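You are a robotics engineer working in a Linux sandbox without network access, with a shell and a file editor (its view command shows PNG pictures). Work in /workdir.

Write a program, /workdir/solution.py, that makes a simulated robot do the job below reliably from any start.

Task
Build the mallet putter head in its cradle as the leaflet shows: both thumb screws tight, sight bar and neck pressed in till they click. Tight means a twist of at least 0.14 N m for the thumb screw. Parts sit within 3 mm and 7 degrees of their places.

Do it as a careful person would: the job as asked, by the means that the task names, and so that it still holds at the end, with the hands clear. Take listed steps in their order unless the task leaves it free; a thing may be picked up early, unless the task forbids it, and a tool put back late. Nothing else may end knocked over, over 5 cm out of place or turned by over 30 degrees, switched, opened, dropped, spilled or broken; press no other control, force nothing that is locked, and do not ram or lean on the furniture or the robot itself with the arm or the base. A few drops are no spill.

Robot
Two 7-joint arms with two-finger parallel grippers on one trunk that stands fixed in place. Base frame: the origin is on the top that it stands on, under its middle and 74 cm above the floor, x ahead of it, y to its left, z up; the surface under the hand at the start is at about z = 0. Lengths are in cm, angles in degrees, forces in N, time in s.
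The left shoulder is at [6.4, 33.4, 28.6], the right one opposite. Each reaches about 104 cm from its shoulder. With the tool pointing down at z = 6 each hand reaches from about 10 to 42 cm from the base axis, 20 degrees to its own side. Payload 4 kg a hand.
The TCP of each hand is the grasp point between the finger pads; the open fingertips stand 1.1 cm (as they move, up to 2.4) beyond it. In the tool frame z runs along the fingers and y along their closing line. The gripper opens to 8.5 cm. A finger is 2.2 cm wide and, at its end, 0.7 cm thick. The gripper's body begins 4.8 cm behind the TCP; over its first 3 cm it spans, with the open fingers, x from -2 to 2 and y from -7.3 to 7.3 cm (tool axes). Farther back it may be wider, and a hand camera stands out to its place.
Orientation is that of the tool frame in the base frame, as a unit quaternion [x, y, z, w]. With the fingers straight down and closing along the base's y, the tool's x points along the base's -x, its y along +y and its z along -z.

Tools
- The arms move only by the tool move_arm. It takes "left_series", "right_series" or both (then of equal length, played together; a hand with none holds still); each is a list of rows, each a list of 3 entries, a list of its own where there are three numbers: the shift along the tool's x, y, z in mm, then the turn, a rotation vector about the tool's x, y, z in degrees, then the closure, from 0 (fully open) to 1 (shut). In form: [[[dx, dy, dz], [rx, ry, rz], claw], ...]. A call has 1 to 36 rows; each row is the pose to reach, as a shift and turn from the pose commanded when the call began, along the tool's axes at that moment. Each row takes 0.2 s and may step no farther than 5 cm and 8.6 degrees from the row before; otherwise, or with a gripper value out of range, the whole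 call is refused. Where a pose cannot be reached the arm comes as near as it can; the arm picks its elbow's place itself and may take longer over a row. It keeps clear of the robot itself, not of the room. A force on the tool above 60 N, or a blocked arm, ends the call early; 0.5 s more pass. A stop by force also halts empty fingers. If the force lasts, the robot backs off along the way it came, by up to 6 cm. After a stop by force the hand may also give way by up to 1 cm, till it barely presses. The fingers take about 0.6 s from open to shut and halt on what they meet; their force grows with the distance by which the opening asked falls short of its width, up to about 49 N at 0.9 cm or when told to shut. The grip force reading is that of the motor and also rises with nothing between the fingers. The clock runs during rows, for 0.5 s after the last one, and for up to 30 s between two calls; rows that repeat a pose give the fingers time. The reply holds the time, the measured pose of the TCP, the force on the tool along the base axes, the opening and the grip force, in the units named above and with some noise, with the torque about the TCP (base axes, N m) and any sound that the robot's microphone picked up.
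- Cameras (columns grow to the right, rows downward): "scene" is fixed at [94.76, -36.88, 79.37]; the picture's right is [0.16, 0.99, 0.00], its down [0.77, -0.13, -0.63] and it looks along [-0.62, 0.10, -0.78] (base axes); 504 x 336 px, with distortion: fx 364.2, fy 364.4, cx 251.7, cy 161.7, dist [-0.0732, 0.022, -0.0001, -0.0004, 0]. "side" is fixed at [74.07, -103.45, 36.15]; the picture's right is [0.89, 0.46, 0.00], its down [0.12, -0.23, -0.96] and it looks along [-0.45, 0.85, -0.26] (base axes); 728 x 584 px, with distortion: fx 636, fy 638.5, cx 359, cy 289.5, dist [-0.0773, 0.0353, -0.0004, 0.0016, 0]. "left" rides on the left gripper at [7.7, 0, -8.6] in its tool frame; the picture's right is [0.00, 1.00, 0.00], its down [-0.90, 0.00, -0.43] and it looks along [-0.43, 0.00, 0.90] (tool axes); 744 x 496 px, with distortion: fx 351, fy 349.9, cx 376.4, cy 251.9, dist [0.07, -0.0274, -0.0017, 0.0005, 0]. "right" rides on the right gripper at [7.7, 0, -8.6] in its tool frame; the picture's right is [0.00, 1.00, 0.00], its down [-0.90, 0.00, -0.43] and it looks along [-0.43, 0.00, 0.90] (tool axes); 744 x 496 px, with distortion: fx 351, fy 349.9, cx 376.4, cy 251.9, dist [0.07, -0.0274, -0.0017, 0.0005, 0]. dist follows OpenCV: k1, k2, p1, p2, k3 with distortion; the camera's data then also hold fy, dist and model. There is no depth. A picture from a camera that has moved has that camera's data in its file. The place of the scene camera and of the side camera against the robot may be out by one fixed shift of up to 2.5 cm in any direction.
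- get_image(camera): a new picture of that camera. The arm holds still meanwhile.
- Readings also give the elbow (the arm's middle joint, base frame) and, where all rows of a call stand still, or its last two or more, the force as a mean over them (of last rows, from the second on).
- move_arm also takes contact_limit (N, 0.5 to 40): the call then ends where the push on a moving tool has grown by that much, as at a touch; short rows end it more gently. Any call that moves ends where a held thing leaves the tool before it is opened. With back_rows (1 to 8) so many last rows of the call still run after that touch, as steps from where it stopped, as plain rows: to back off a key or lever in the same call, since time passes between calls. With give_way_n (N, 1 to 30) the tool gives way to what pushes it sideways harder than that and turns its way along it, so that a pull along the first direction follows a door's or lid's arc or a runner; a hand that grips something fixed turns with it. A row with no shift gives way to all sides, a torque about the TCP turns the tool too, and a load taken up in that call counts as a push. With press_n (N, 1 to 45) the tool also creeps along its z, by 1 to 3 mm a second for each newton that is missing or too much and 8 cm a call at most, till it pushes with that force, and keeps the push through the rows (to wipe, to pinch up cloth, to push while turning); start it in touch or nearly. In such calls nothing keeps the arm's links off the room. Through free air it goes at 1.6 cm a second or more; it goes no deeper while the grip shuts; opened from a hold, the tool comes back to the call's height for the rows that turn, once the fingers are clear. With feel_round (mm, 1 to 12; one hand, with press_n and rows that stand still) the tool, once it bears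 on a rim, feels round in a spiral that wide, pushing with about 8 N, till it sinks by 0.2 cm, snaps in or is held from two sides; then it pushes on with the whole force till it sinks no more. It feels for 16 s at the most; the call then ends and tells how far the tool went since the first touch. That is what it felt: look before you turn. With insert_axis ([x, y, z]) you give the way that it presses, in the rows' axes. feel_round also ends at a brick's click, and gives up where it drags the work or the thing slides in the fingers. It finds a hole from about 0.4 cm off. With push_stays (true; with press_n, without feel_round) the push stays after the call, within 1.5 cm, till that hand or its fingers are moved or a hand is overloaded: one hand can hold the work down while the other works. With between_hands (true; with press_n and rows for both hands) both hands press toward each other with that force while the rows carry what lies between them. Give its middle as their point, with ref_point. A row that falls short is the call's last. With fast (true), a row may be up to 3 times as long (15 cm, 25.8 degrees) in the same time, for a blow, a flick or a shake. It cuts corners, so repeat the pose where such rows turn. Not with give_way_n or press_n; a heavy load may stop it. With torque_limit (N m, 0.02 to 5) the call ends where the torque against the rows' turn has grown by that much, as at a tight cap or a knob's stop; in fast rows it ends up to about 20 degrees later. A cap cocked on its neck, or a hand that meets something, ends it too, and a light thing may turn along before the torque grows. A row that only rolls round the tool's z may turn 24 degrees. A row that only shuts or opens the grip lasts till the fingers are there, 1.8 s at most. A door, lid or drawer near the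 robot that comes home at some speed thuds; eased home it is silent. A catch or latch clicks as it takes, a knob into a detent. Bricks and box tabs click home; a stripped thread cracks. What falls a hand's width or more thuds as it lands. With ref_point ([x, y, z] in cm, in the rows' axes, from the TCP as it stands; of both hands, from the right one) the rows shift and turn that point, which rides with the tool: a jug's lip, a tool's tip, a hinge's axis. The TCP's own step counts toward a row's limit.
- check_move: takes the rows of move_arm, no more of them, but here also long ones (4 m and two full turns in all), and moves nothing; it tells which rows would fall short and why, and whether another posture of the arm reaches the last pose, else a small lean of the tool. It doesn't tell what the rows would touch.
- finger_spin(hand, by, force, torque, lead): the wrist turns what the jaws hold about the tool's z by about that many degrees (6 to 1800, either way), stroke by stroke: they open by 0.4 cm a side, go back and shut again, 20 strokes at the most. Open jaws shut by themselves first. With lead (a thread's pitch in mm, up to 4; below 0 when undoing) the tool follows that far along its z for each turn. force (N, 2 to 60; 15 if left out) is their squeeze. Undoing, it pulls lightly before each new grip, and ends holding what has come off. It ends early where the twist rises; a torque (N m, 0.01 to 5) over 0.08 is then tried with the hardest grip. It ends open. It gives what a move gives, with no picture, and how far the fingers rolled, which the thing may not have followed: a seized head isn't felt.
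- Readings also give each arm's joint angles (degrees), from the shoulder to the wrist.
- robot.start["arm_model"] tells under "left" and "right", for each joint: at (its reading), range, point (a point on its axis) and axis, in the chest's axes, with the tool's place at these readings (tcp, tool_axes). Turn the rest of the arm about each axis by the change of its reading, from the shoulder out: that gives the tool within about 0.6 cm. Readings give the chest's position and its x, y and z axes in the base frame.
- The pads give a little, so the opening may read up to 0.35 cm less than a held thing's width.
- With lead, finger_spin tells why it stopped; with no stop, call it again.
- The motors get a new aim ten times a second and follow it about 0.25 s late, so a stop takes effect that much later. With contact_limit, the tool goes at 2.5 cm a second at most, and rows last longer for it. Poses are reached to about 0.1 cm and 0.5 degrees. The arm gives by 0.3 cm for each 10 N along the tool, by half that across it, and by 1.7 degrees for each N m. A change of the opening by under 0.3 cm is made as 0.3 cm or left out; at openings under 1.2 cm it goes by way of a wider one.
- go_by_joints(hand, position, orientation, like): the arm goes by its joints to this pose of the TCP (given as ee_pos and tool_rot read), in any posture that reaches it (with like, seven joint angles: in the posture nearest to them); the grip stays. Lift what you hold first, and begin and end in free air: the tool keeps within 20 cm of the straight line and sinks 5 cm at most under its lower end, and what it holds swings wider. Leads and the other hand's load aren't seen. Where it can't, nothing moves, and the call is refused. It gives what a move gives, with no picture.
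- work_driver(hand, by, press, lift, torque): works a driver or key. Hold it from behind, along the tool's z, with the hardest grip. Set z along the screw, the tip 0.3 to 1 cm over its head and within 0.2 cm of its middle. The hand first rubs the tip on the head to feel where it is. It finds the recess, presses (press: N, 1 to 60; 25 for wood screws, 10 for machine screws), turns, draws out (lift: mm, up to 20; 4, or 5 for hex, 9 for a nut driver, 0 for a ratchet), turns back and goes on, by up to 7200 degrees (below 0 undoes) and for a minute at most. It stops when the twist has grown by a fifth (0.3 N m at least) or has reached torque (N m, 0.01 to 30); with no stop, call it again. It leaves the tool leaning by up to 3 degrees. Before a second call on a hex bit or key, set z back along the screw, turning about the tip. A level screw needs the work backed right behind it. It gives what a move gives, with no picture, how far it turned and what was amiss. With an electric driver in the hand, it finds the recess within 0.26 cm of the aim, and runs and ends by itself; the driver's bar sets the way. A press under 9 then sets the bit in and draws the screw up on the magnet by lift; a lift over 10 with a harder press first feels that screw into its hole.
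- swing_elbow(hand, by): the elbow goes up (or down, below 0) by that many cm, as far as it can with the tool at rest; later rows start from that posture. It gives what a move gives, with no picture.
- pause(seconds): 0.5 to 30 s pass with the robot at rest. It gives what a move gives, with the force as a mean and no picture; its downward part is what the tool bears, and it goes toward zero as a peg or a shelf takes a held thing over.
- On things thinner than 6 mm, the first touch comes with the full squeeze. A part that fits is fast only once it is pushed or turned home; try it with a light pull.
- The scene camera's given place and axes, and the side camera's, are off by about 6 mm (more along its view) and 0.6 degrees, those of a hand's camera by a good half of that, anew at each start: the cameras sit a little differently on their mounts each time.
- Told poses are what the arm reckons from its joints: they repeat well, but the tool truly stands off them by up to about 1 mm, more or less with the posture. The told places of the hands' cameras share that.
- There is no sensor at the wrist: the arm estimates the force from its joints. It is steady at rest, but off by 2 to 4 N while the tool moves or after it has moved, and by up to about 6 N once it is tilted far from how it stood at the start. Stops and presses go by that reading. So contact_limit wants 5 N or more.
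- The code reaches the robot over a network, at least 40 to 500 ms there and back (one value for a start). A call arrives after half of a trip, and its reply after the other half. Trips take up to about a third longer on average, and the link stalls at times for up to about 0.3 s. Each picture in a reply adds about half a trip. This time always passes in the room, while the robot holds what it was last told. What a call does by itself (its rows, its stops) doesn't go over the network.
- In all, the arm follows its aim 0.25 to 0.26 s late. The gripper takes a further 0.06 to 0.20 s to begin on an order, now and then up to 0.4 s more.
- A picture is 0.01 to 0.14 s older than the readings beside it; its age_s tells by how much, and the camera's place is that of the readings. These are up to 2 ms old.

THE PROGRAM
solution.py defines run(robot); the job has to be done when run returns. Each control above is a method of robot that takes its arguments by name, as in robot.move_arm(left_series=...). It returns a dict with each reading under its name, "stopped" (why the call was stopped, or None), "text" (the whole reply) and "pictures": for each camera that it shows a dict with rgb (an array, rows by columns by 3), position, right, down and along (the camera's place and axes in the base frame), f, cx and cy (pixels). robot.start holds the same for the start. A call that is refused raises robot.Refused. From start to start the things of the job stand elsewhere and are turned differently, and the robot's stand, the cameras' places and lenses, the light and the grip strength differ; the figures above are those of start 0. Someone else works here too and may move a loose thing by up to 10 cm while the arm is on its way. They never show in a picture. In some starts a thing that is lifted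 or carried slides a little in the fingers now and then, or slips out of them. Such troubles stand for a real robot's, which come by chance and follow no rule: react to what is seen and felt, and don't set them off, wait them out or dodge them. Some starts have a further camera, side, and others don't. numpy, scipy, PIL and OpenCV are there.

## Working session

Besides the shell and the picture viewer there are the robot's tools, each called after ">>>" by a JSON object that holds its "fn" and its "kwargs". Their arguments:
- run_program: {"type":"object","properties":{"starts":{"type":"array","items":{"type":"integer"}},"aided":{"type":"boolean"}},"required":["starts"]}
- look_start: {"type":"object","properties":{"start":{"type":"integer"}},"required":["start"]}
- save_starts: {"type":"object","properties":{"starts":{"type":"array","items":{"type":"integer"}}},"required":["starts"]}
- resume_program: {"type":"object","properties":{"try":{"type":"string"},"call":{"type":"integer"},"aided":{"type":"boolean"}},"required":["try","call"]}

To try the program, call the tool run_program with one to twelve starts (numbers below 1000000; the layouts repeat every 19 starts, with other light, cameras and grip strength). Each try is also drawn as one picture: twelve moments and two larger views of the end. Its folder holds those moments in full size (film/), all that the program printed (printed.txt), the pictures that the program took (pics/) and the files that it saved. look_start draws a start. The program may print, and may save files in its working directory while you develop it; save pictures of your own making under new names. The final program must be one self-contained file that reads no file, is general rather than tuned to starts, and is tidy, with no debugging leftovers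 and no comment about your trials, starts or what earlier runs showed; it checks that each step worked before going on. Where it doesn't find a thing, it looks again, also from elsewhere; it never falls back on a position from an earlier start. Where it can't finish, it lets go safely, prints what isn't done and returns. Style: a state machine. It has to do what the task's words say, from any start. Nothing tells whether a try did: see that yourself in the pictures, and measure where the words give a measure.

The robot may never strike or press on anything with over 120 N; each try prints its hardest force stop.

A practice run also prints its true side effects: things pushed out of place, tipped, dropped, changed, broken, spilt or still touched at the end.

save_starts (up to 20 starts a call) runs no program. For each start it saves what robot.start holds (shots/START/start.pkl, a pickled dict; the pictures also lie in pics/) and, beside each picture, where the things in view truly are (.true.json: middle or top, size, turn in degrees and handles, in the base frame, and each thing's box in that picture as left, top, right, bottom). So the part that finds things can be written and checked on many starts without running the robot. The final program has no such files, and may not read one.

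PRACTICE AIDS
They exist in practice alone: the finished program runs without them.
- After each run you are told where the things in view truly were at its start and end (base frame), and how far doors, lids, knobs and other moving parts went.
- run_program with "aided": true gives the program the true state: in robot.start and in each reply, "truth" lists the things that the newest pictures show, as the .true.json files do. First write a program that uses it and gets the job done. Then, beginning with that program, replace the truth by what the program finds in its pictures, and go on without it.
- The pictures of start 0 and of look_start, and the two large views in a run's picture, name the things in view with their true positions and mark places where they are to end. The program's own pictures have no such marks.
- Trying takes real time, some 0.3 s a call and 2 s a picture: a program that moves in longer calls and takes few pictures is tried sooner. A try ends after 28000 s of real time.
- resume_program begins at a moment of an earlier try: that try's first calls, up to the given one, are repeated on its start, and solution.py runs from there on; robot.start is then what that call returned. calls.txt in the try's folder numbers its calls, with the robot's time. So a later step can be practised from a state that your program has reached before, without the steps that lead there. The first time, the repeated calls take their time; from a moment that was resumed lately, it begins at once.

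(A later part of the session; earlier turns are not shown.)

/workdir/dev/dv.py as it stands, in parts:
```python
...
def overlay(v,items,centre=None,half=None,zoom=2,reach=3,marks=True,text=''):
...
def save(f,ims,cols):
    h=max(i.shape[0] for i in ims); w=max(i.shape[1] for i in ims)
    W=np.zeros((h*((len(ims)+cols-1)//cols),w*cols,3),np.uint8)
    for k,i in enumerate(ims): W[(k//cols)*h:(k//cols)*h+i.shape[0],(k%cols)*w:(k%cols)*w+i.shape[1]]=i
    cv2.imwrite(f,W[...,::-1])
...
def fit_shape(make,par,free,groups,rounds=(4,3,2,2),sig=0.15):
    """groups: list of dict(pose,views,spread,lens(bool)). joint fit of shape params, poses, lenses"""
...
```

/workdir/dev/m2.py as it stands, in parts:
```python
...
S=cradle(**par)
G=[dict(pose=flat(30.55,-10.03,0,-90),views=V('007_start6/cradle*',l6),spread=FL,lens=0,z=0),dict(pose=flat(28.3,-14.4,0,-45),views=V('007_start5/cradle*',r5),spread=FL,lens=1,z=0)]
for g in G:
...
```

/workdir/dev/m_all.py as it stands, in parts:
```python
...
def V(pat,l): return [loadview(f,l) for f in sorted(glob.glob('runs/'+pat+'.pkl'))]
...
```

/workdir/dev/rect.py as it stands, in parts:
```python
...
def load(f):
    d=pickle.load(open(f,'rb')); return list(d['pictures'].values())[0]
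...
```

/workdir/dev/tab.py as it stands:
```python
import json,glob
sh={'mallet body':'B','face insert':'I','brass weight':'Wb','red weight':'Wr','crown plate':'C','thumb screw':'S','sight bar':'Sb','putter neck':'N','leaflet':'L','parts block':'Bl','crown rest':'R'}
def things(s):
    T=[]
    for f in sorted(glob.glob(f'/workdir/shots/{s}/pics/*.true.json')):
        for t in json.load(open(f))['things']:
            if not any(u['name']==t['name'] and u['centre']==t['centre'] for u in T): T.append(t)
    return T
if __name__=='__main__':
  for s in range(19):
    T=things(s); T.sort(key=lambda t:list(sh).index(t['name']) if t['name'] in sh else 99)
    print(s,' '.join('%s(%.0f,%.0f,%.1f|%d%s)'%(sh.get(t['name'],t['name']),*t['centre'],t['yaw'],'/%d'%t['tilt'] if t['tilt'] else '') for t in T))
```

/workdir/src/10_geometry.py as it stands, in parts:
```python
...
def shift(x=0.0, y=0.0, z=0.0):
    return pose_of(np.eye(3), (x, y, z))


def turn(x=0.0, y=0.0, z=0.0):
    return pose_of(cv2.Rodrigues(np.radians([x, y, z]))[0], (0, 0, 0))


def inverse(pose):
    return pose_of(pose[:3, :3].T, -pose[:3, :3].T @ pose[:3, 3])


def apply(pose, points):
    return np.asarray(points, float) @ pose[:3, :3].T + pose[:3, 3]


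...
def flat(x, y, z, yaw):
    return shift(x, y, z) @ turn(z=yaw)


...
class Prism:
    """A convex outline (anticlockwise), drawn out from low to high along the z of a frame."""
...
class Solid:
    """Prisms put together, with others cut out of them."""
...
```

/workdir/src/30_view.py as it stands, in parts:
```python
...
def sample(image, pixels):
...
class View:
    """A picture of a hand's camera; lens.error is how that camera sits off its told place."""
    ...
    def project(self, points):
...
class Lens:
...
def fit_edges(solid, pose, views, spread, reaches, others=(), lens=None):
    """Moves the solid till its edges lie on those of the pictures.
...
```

View /workdir/tmp/a.png

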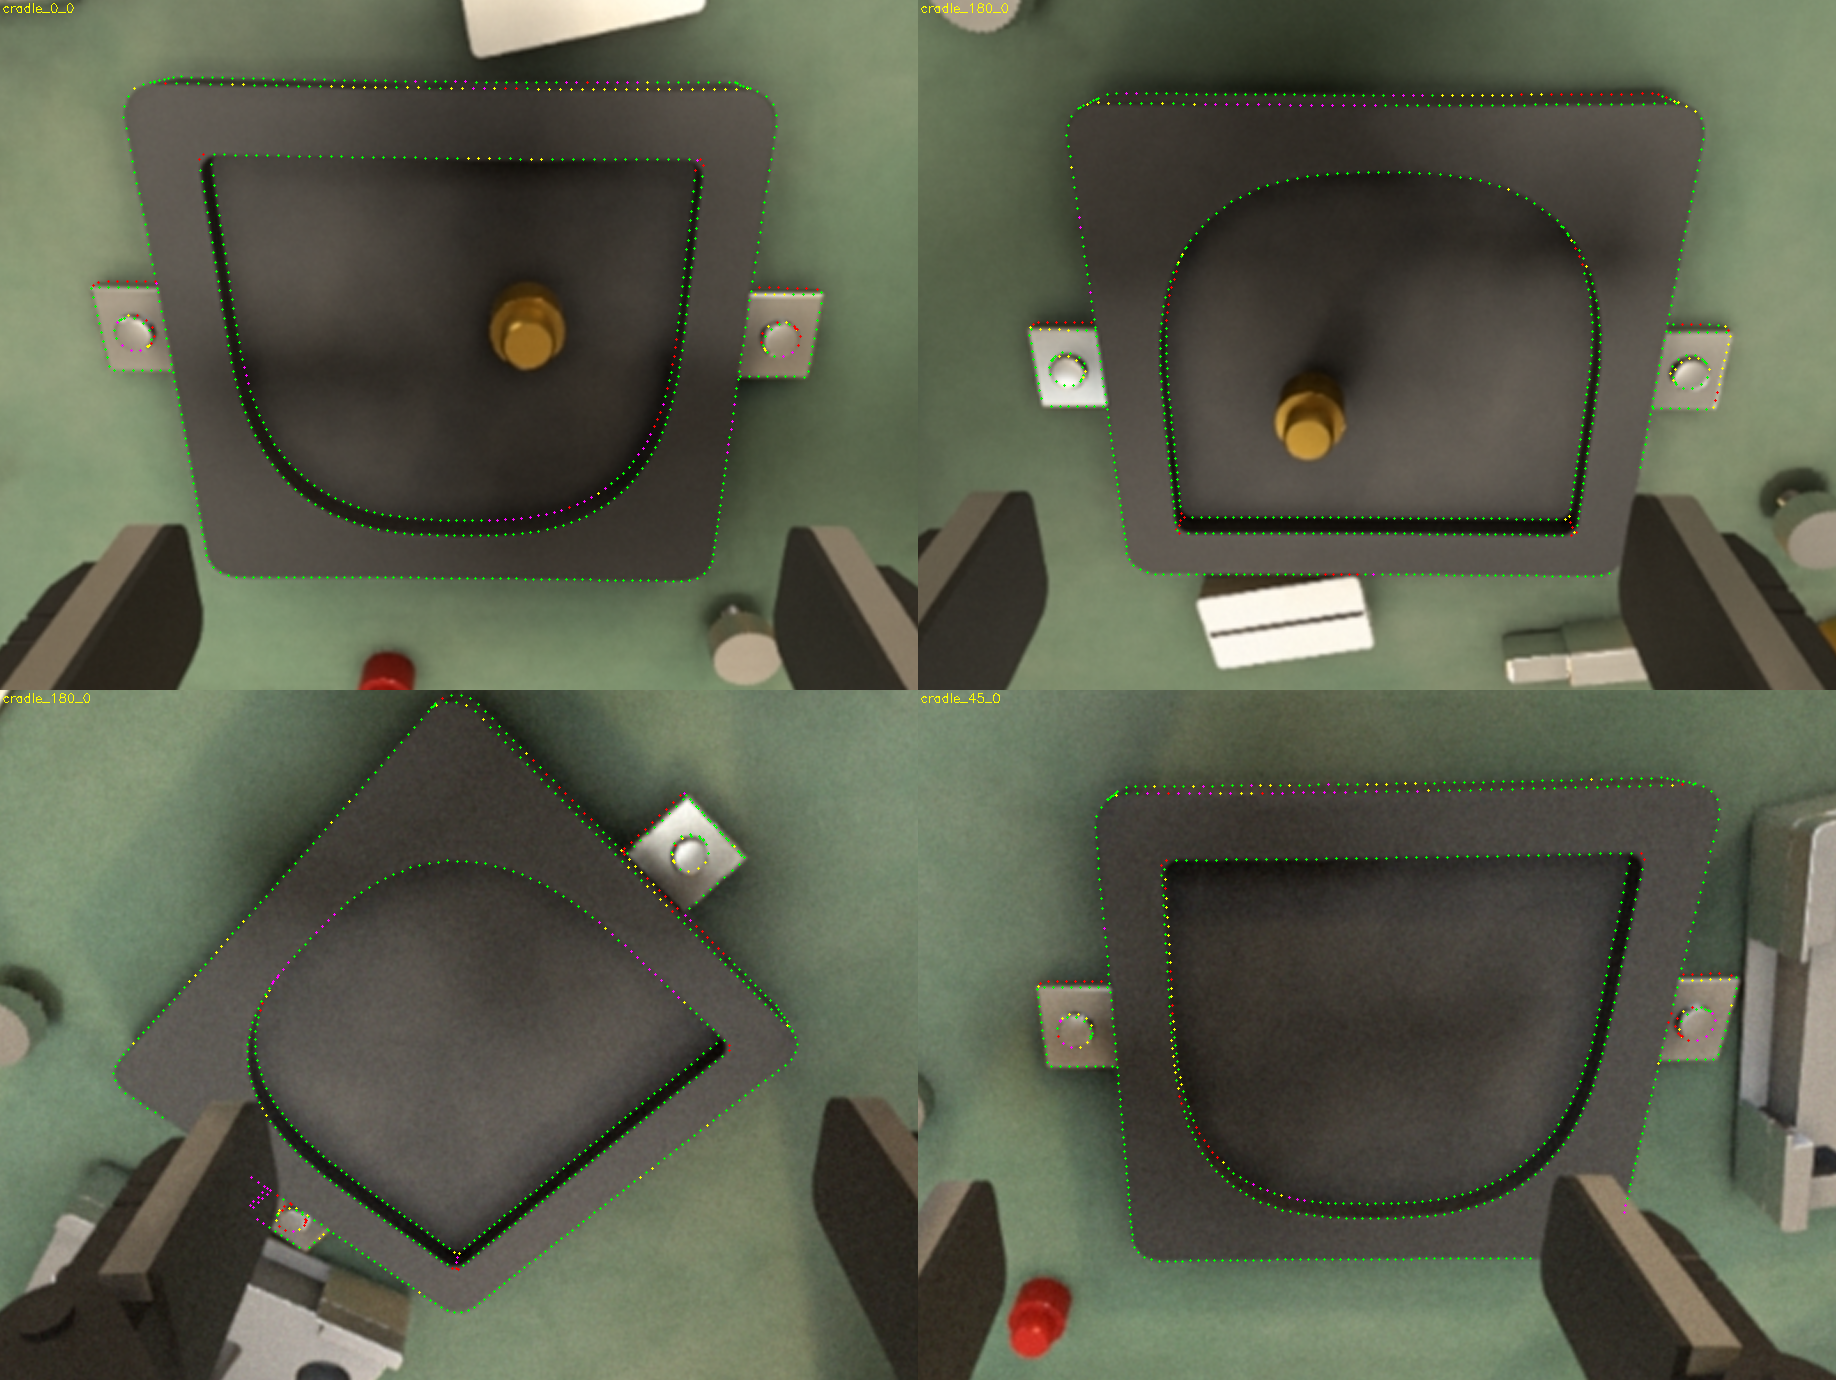

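```bash
cd /workdir && cat > dev/m3.py <<'E'
import sys; sys.path.insert(0,'/workdir/dev')
from m_all import *
D=pickle.load(open('tmp/lens.pk','rb')); l6=Lens(); l6.error=D['6l']; l1=Lens(); l1.error=D['1l']; r5=Lens(); r5.error=D['5r']
def neck(t,tz,s,cz0,cz1,cy,cw,cx,hy,hr,hl,ha,hz,hx):
    f=shift(hx,hy,hz)@turn(y=ha)
    return Solid([Prism([(t,-t),(t,t),(-t+.33,t),(-t,t-.33),(-t,-t)],0,tz),box(-s,s,-s,s,tz,cz1),box(-cw+cx,cw+cx,cy,-s,cz0,cz1),rod(hr,0,hl,frame=f)],[],.17)
par=dict(t=.5,tz=1.6,s=.6,cz0=3.8,cz1=5.0,cy=-2.1,cw=.6,cx=0,hy=-1.5,hr=.6,hl=3.3,ha=18,hz=4.9,hx=0)
if __name__=='__main__':
    S=neck(**par); c=S.centre; print(c,S.corners.max(0)-S.corners.min(0))
    p5=flat(53.1,-33.6,4.3,-39)@shift(*-c); p6=flat(20.8,-18.3,1.1,0)
    ims=[overlay(v,[(S,p5)],apply(p5,c),(100,100),2.5,marks=False) for v in V('007_start5/neck*',r5)]
    ims+=[overlay(v,[],apply(p6,[0,0,0]),(100,100),2.5) for v in V('006_start6/neck*',l6)[:3]]
    save('tmp/a.png',ims,4)
E
python3 dev/m3.py; grep -h "putter neck" -r runs/007_start5/printed.txt runs/006_start6/printed.txt | head -3; python3 - <<'E'
import sys; sys.path.insert(0,'/workdir/dev')
from tab import *
for s in (5,6): print([t for t in things(s) if t['name'] in('putter neck','parts block','face insert','leaflet')])
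E
```

```text
[ 0.496 -0.751  4.112] [2.192 2.702 8.224]
[{'name': 'face insert', 'centre': [46.0, -26.6, 1.3], 'size': [5.4, 0.5, 2.2], 'yaw': -39.0, 'tilt': 0, 'foot_top_z': [0.2, 2.4], 'box': [103, 39, 143, 98]}, {'name': 'putter neck', 'centre': [53.1, -33.6, 4.3], 'size': [2.2, 2.7, 8.2], 'yaw': -39.0, 'tilt': 3, 'foot_top_z': [0.1, 8.5], 'box': [-5, 137, 96, 170]}, {'name': 'leaflet', 'centre': [41.5, 6.4, 13.3], 'size': [42.0, 19.3, 26.5], 'yaw': -43.0, 'tilt': 0, 'foot_top_z': [0.0, 26.5], 'box': [265, -5, 759, 417]}, {'name': 'parts block', 'centre': [47.4, -32.9, 0.7], 'size': [19.0, 13.0, 1.4], 'yaw': -39.0, 'tilt': 0, 'foot_top_z': [0.0, 1.4], 'box': [-5, -5, 184, 205]}]
[{'name': 'face insert', 'centre': [38.3, -31.2, 1.3], 'size': [5.4, 0.5, 2.2], 'yaw': -97.0, 'tilt': 0, 'foot_top_z': [0.2, 2.4], 'box': [-5, 84, 13, 92]}, {'name': 'putter neck', 'centre': [20.8, -18.3, 1.1], 'size': [2.2, 2.7, 8.2], 'yaw': -25.0, 'tilt': 90, 'foot_top_z': [0.0, 2.2]}, {'name': 'leaflet', 'centre': [57.6, -2.6, 13.3], 'size': [42.0, 19.3, 26.5], 'yaw': -98.0, 'tilt': 0, 'foot_top_z': [0.0, 26.5], 'box': [-5, 156, 510, 505]}, {'name': 'parts block', 'centre': [33.7, -35.7, 0.7], 'size': [19.0, 13.0, 1.4], 'yaw': -97.0, 'tilt': 0, 'foot_top_z': [0.0, 1.4], 'box': [-5, -5, 48, 118]}]
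```

View /workdir/tmp/a.png

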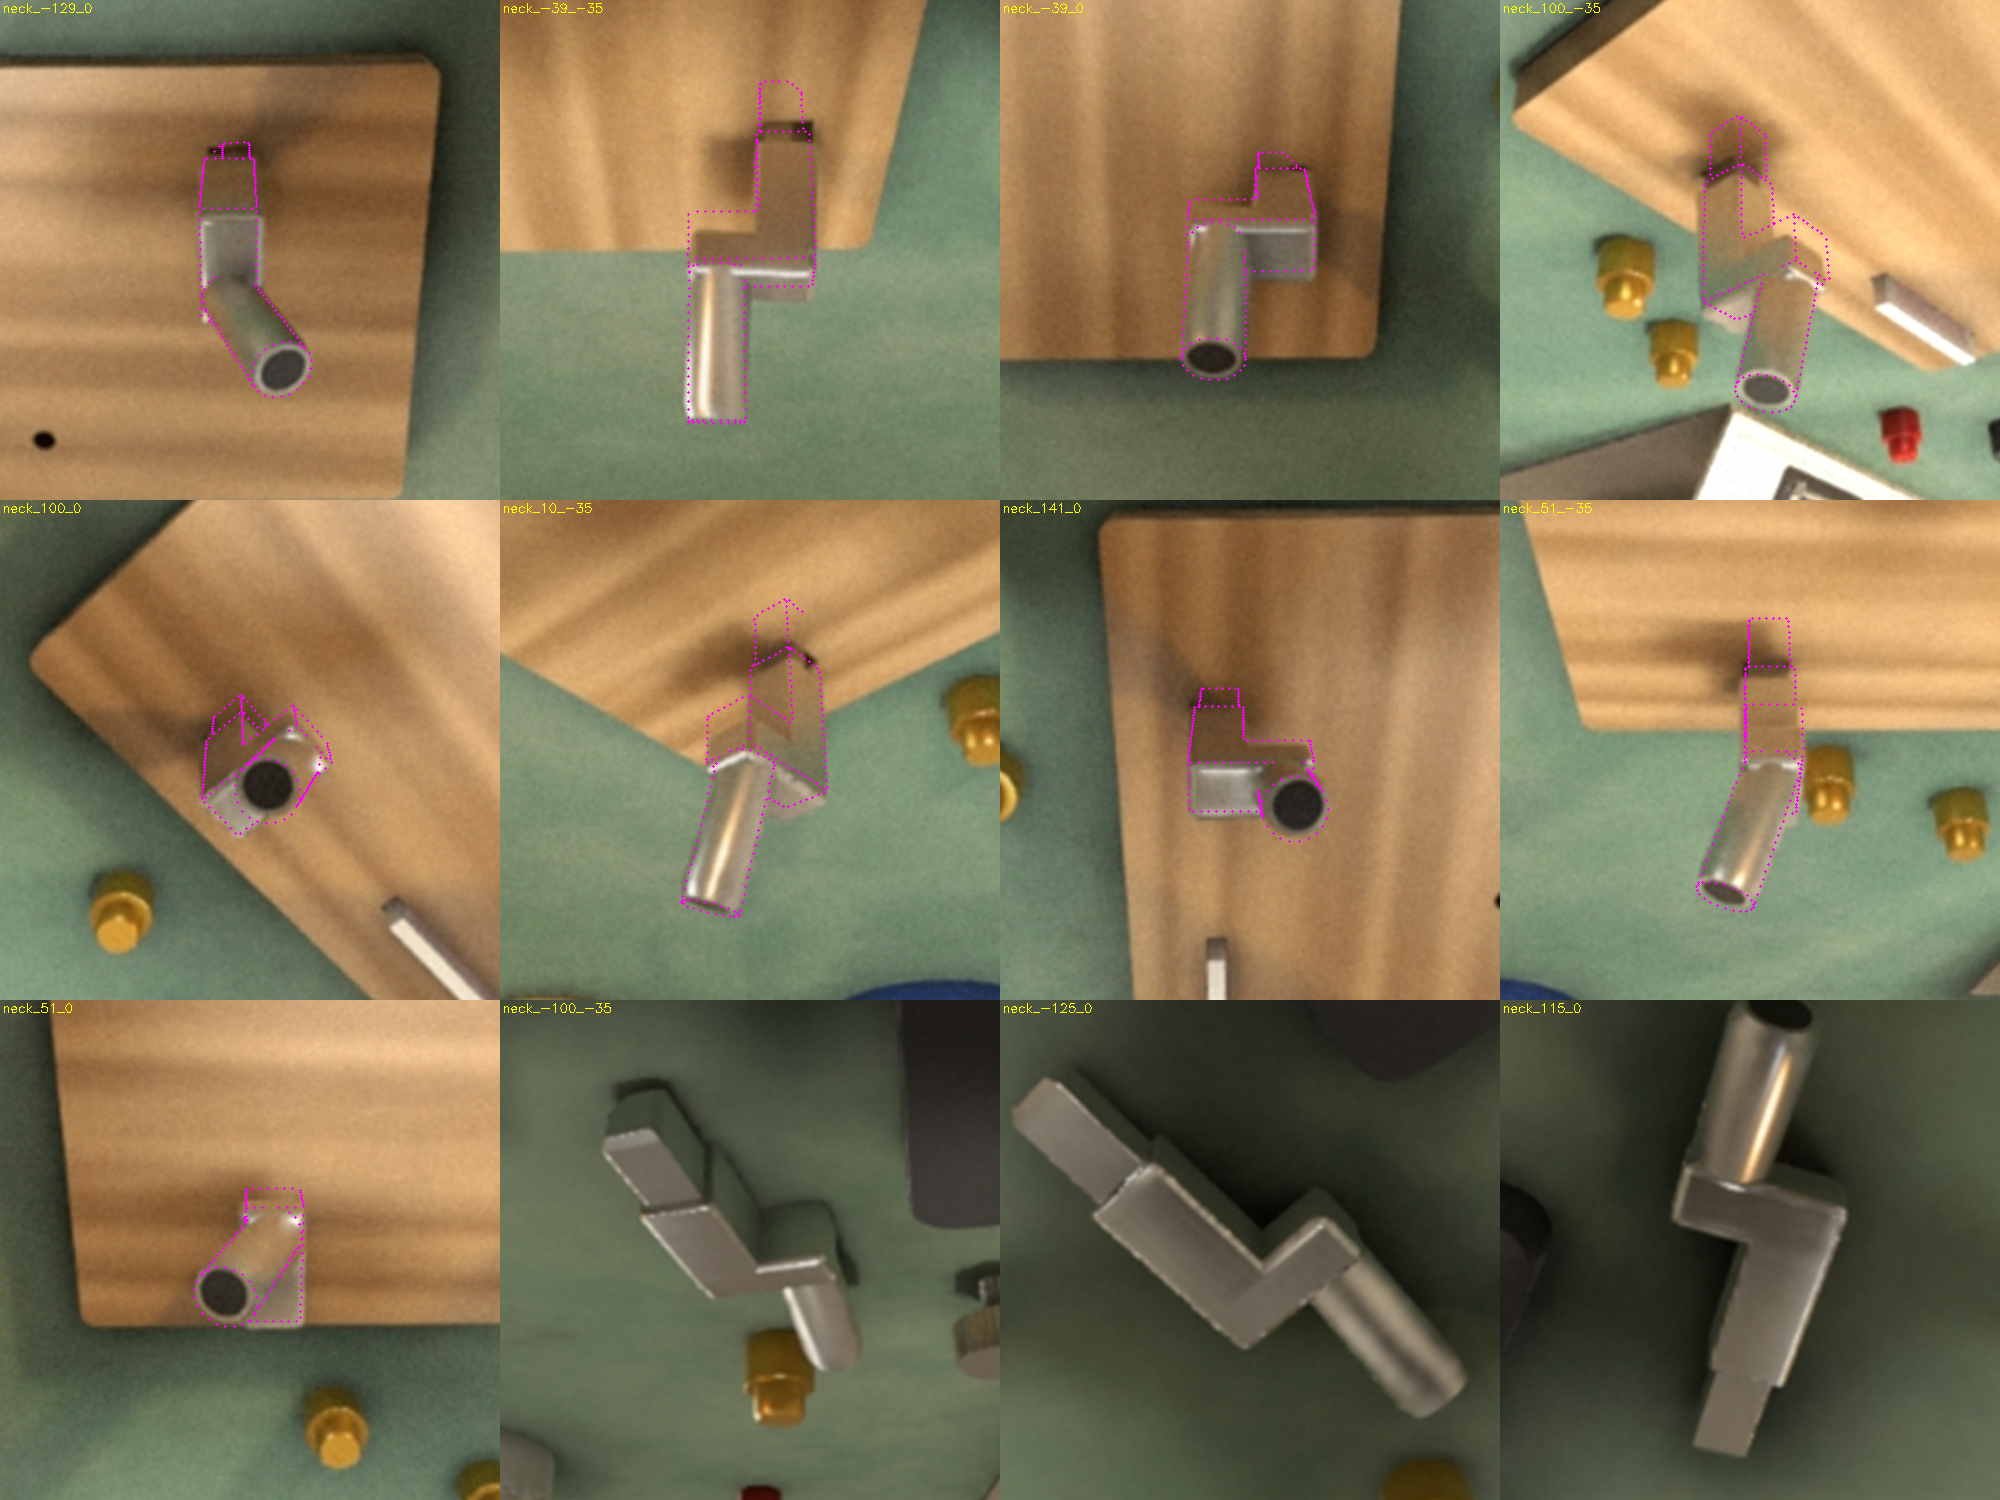

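```bash
cd /workdir && cat > dev/m4.py <<'E'
import sys; sys.path.insert(0,'/workdir/dev')
from m3 import *
par.update(cz0=4.3,cz1=5.2,tz=1.6,hl=3.0,hz=5.1)
S=neck(**par); c=S.centre
def block(hx,hy,h,r): return Solid([box(-hx,hx,-hy,hy,0,h,r)],[],.33)
B=block(9.5,6.5,1.4,.3); pb=flat(47.4,-32.9,0,-39)
pb,sc=fit_edges(B,pb,V('007_start5/neck*',r5)+V('007_start5/insert*',r5),FL,(8,5,3,2)); print('block',P(pb),sc)
p5=flat(53.1,-33.6,4.3,-39)@shift(*-c)
vs6=V('006_start6/neck*',l6)
best=max((fit_edges(S,flat(20.8,-18.3,1.1,a)@turn(y=-90)@shift(*-c),vs6,[1,1,.1,1,1,10],(14,8,5,3)) for a in range(0,360,15)),key=lambda r:r[1]); print(P(best[0]),best[1])
G=[dict(pose=p5,views=V('007_start5/neck*',r5),spread=[1,1,.2,3,3,3],others=[(B,pb)]),dict(pose=best[0],views=vs6,spread=[1,1,.1,2,2,3])]
G[0]['pose'],sc=fit_edges(S,p5,G[0]['views'],G[0]['spread'],(6,4,3),others=G[0]['others'])
par,S=fit_shape(neck,par,[k for k in par if k not in('cw','cx')],G,(6,5,4,3,3,2,2,2))
print(S.centre,S.corners.max(0)-S.corners.min(0))
for g in G: print(P(g['pose']),apply(g['pose'],S.centre),g['pose'][:3,:3].round(3).tolist())
print('hole in block',apply(inverse(pb),apply(G[0]['pose'],[0,0,1])))
ims=[overlay(v,[(S,G[0]['pose'])],apply(G[0]['pose'],c),(100,100),2.5) for v in G[0]['views'][1:6:2]]
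ims+=[overlay(v,[(S,G[1]['pose'])],apply(G[1]['pose'],c),(100,100),2.5) for v in vs6]
save('tmp/a.png',ims,4)
E
python3 dev/m4.py
```

```text
block [47.350 -32.869 -0.007 | yaw -38.64 tilt 0.03] 0.7849706576208129
[19.646 -14.329 0.771 | yaw 1.61 tilt 90.02] 0.470067928756187
param s changes sampling
median |gap| 0.72 {'t': '0.495(0.004)', 'tz': '1.825(0.018)', 's': '0.629(0.004)', 'cz0': '4.258(0.018)', 'cz1': '5.235(0.020)', 'cy': '-1.996(0.008)', 'hy': '-1.340(0.010)', 'hr': '0.625(0.003)', 'hl': '2.988(0.023)', 'ha': '17.975(0.140)', 'hz': '5.090(0.028)', 'hx': '0.030(0.012)'}
[ 0.459 -0.683  4.063] [2.177 2.625 8.126]
[53.380 -32.654 0.279 | yaw -38.93 tilt 2.52] [ 53.15  -33.555   4.319] [[0.778, 0.627, -0.039], [-0.628, 0.778, -0.02], [0.018, 0.04, 0.999]]
[19.634 -14.369 0.759 | yaw -138.90 tilt 90.51] [ 20.87  -18.301   1.192] [[-0.012, -0.99, 0.139], [-0.011, -0.139, -0.99], [1.0, -0.014, -0.009]]
hole in block [4.558 3.895 1.283]
```

View /workdir/tmp/a.png

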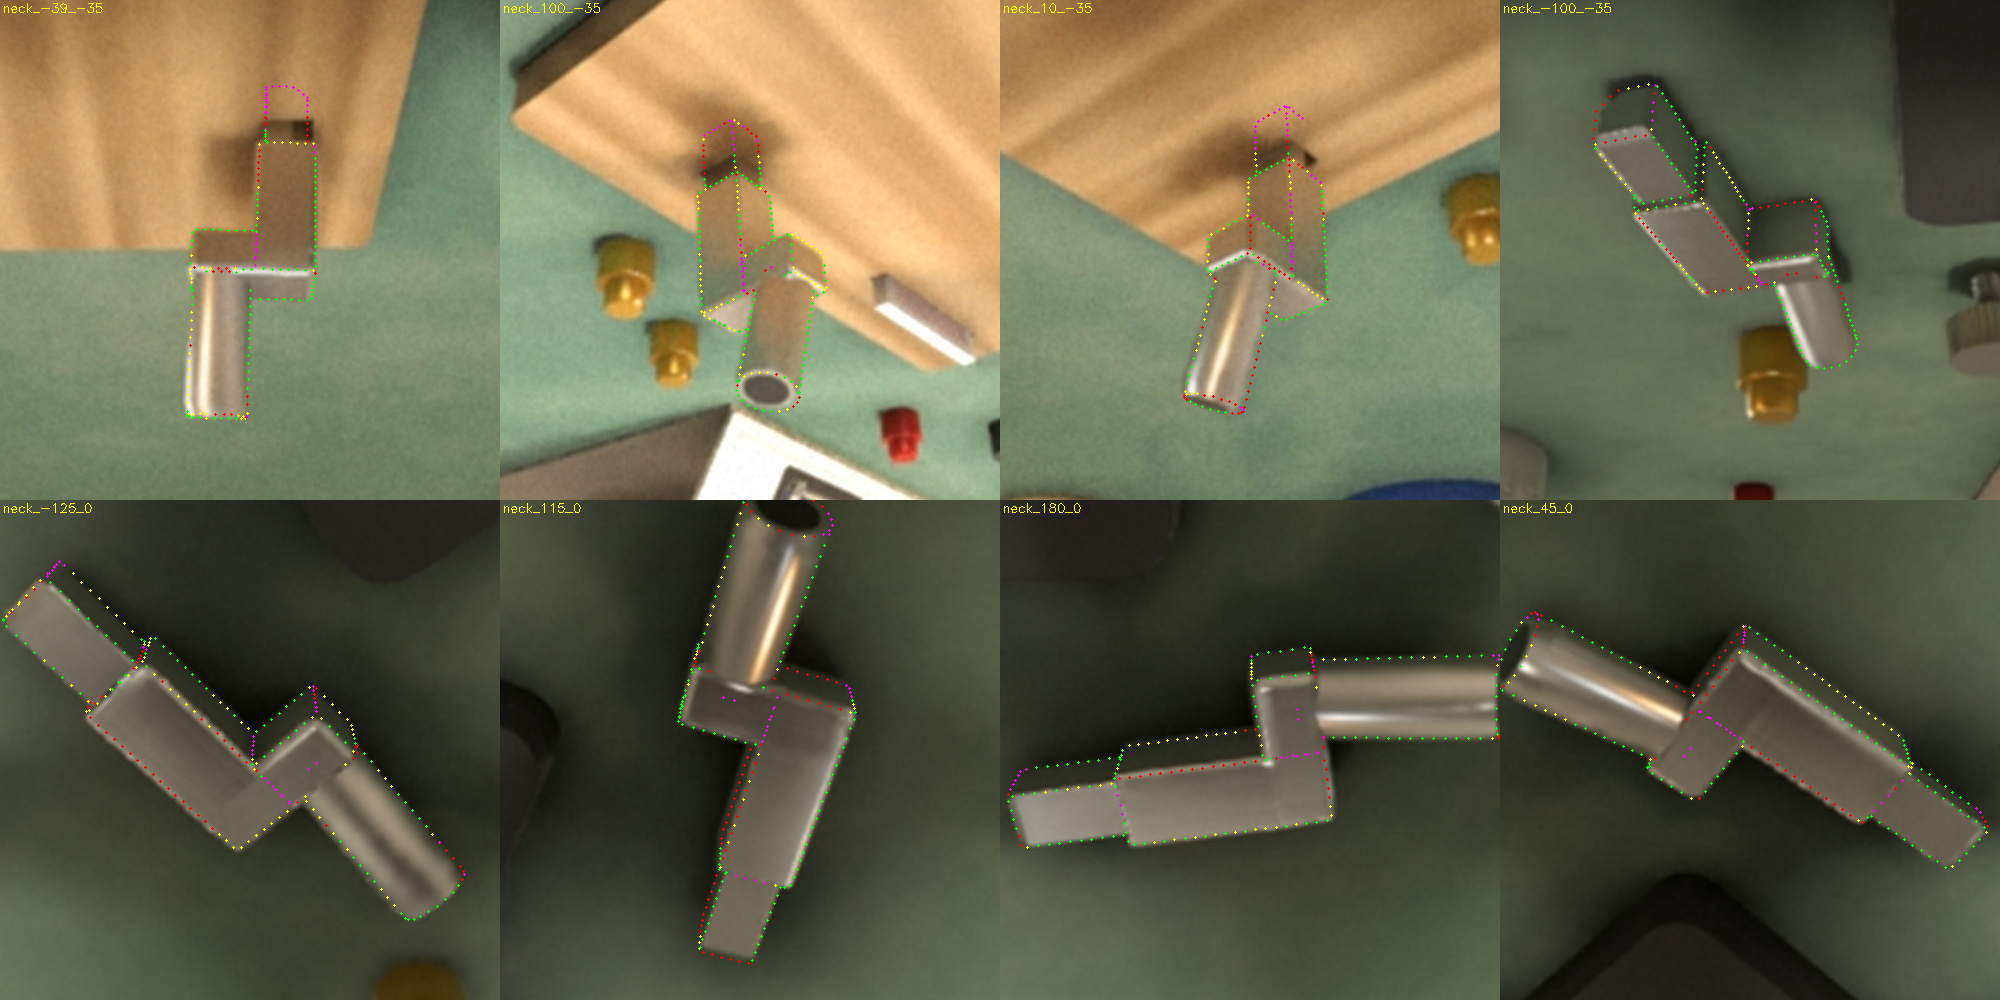

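```bash
cd /workdir && cat > dev/m5.py <<'E'
import sys; sys.path.insert(0,'/workdir/dev')
from m3 import *
ims=[]
def go(name,make,par,free,groups,half=60,zoom=4,ks=(0,1)):
    S=make(**par)
    for g in groups: g['pose'],sc=fit_edges(S,g['pose'],g['views'],g['spread'],(10,6,4,3),others=g.get('others',()))
    print(name); par,S=fit_shape(make,par,free,groups,(4,3,3,2,2,2))
    for g in groups:
        print('  ',P(g['pose']))
        for k in ks: ims.append(overlay(g['views'][k%len(g['views'])],[(S,g['pose'])],apply(g['pose'],S.centre),half,zoom))
    return S
U=[1,1,.1,.03,.03,.03]
def weight(r,h,k,t): return Solid([rod(r,0,h),rod(k,h,t)],[],.171)
go('weight',weight,dict(r=.9,h=1.4,k=.62,t=2.2),['r','h','k','t'],[dict(pose=flat(44.2,-46.6,0,0),views=V('007_start5/red*',r5),spread=U,z=0),dict(pose=flat(29,-8,.8,0),views=V('007_start6/cradle*',l6),spread=U,z=.8)],ks=(1,2))
def screw(r,h,k,t): return Solid([rod(k,0,h),rod(r,h,t)],[],.171)
go('screw',screw,dict(r=1.,h=1.05,k=.3,t=2.05),['r','h','k','t'],[dict(pose=flat(13.9,8.8,0,0),views=V('005_start1/screw*',l1),spread=[1,1,.03,.03,.03,.03],z=0),dict(pose=flat(39.7,-22.3,2.05,0)@turn(x=180),views=V('007_start5/screw*',r5),spread=U)])
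def bar(x,y,h,lw,ly): return Solid([box(-x,x,-y,y,0,h,.1)],[box(-lw,lw,-ly,ly,h-.031,h)],.171)
go('bar',bar,dict(x=1.45,y=2.55,h=1.,lw=.07,ly=2.4),['x','y','h','lw','ly'],[dict(pose=flat(21.3,-7.3,0,-169),views=V('006_start6/sight*',l6)+V('007_start6/sight*',l6),spread=[1,1,.03,.03,.03,5],z=0)],ks=(0,2),half=80,zoom=3)
pb=flat(47.35,-32.869,0,-38.64); B=Solid([box(-9.5,9.5,-6.5,6.5,0,1.4,.3)])
def ins(x,y,h): return Solid([box(-x,x,-y,y,0,h)],[],.171)
g=dict(pose=flat(46,-26.6,.2,-39),views=V('007_start5/insert*',r5),spread=[1,1,.01,2,2,5],others=[(B,pb)])
go('insert',ins,dict(x=2.7,y=.25,h=2.2),['x','y','h'],[g],ks=(0,1,2,3),half=80,zoom=3); print(apply(inverse(pb),g['pose'][:3,3]))
save('tmp/a.png',ims,4)
import rect
ims=[]
for f in ('007_start5/insert_141_0','007_start5/neck_-129_0'):
    v=V(f,r5)[0]; a=np.arange(-10,10,.02); b=np.arange(7,-7,-.02); Pn=apply(pb,np.stack(np.broadcast_arrays(a[None],b[:,None],1.4),-1))
    im=sample(v.rgb,v.project(Pn)).copy()
    for k in range(-9,10): cv2.line(im,((k+10)*50,0),((k+10)*50,12),(255,0,255)); cv2.putText(im,str(k),((k+10)*50,24),0,.4,(255,0,255))
    for k in range(-6,7): cv2.line(im,(0,(7-k)*50),(12,(7-k)*50),(255,0,255)); cv2.putText(im,str(k),(14,(7-k)*50),0,.4,(255,0,255))
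    ims.append(im)
save('tmp/b.png',ims,2)
E
python3 dev/m5.py
```

```text
weight
median |gap| 0.39 {'r': '0.888(0.004)', 'h': '1.165(0.019)', 'k': '0.625(0.005)', 't': '1.951(0.024)'}
   [44.178 -46.557 0.138 | yaw -0.00 tilt 0.01]
   [29.282 -8.234 0.966 | yaw -0.00 tilt 0.00]
screw
median |gap| 0.19 {'r': '0.986(0.003)', 'h': '1.120(0.027)', 'k': '0.297(0.007)', 't': '2.022(0.025)'}
   [13.870 8.818 0.030 | yaw 0.00 tilt 0.00]
   [39.608 -22.262 1.949 | yaw 0.00 tilt 180.00]
bar
median |gap| 0.19 {'x': '1.451(0.003)', 'y': '2.538(0.005)', 'h': '1.018(0.015)', 'lw': '0.102(0.003)', 'ly': '2.420(0.013)'}
   [21.329 -7.286 0.025 | yaw -169.12 tilt 0.01]
insert
median |gap| 0.28 {'x': '2.701(0.008)', 'y': '0.236(0.004)', 'h': '2.197(0.012)'}
   [46.007 -26.563 0.199 | yaw -38.53 tilt 1.27]
[-4.987  4.087  0.199]
```

View /workdir/tmp/a.png

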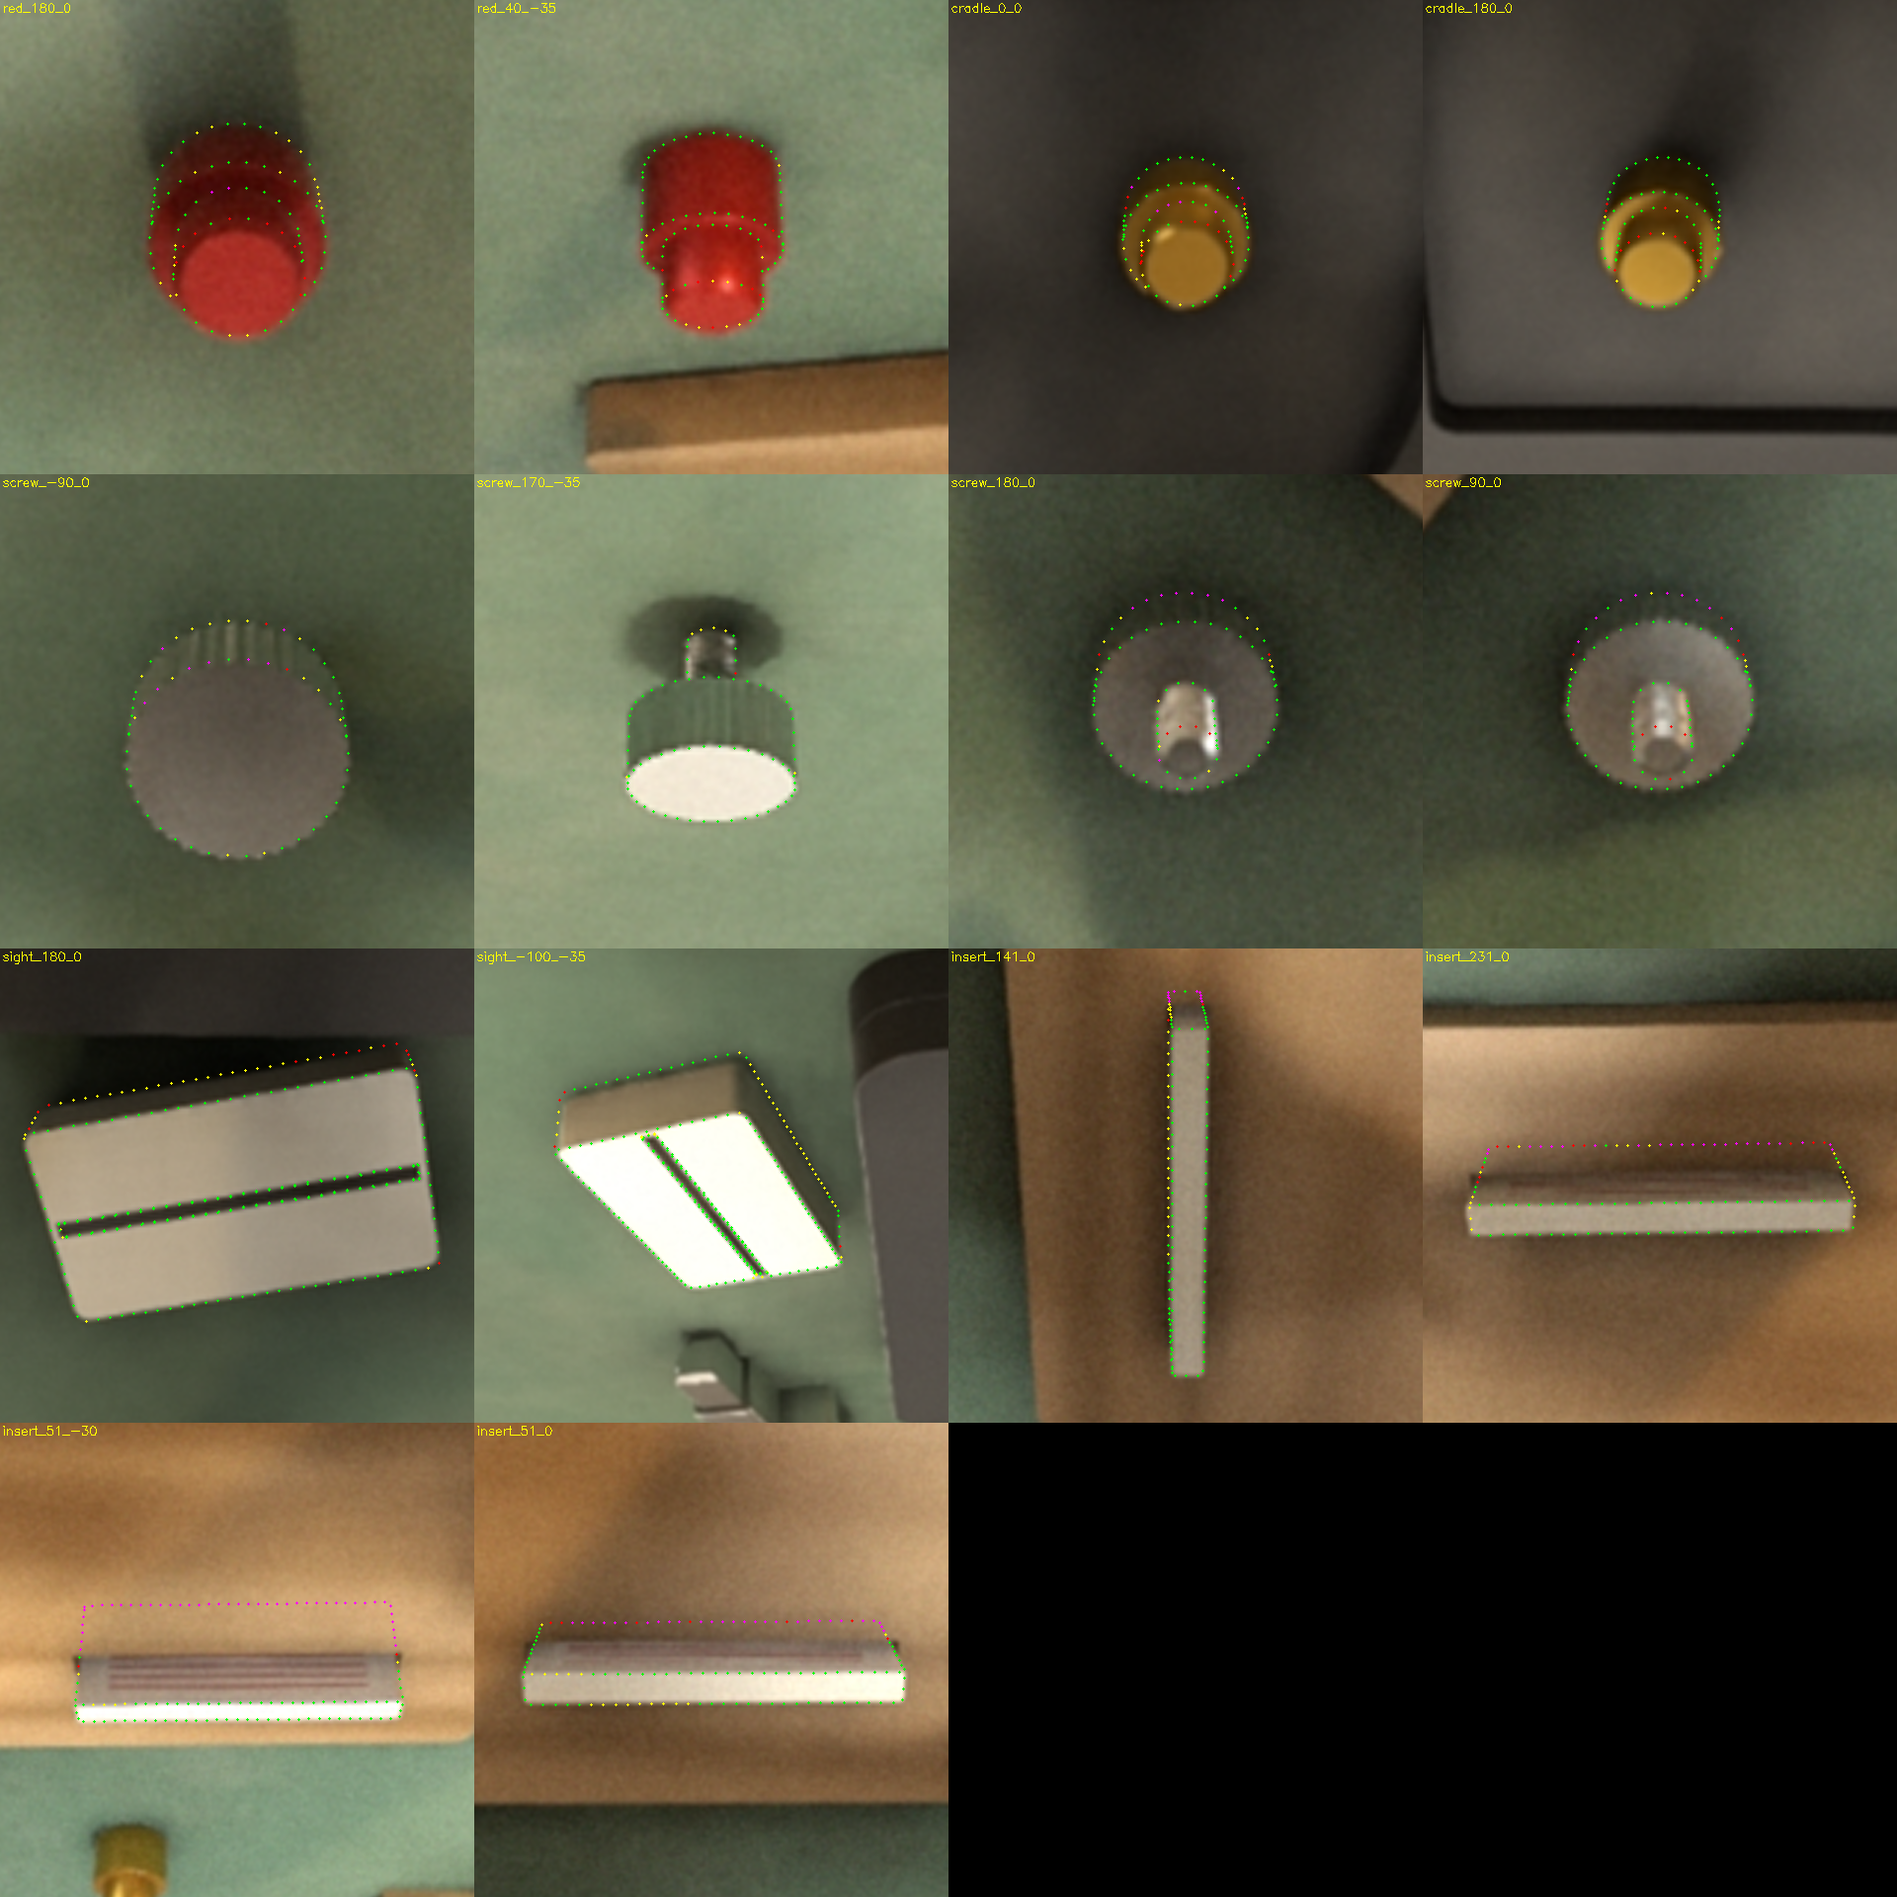

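View /workdir/tmp/b.png

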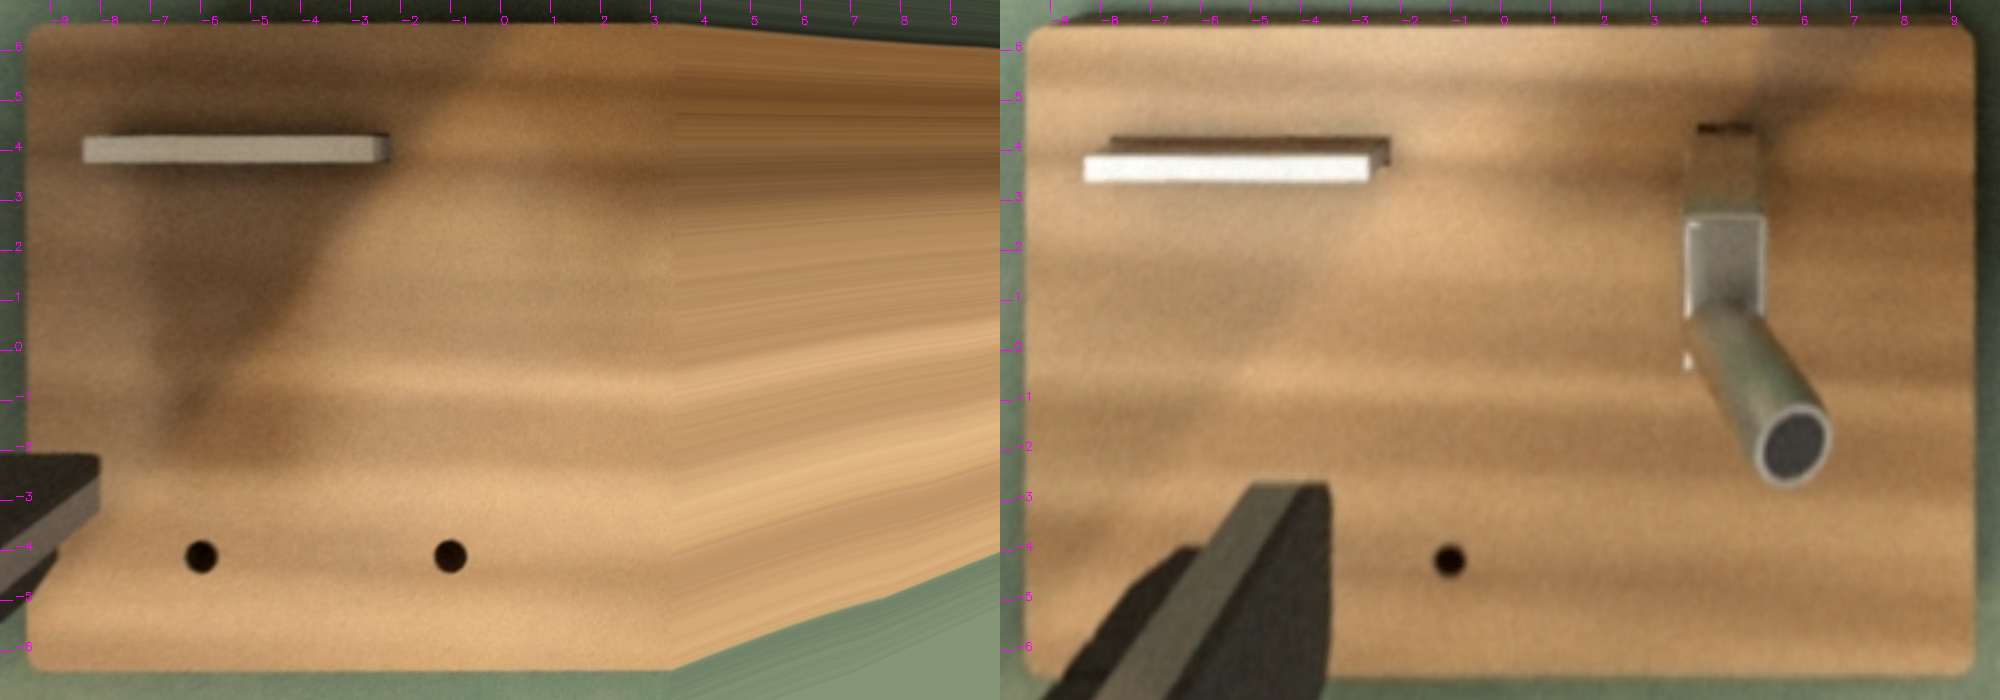

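```bash
cd /workdir && cat > dev/m6.py <<'E'
import sys; sys.path.insert(0,'/workdir/dev')
from m_all import *
from tab import things
def sv(s,cam):
    d=pickle.load(open(f'shots/{s}/start.pkl','rb'))['pictures']
    if cam not in d: return None
    v=View(d[cam],Lens(),8.5); v.name=f'{s}{cam}'
    if cam in('scene','side'): v.clear[:]=1
    return v
POLE=Solid([rod(4.7,0,4.5),rod(3.5,4.5,8),box(-2.5,2.5,-9,9,8,10.5),rod(2,0,60,frame=shift(0,0,10)@turn(y=-20))],[],.8)
LF=Solid([Prism([(-9.65,0),(9.65,0),(4.2,26.5)],-21,21,turn(y=90)@turn(z=90))],[],1.5)
R=Solid([box(-6.2,6.2,-4.1,4.1,0,1)],[],.6)
if __name__=='__main__':
  ims=[]
  for s,c in ((1,'scene'),(8,'scene'),(13,'scene'),(11,'scene'),(0,'side'),(3,'side'),(4,'side'),(6,'side'),(7,'side'),(9,'side'),(10,'side'),(12,'side')):
    v=sv(s,c)
    if v is None: continue
    it=[(POLE,np.eye(4))]
    for t in things(s):
        if t['name']=='leaflet': it.append((LF,flat(*t['centre'][:2],0,t['yaw'])))
        if t['name']=='crown rest': it.append((R,flat(*t['centre'][:2],0,t['yaw'])))
    ims.append(overlay(v,it,zoom=1.45 if c=='scene' else 1,marks=False)[:490])
  save('tmp/a.png',ims[:9],3)
E
python3 dev/m6.py
```

```text
(no output)
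```

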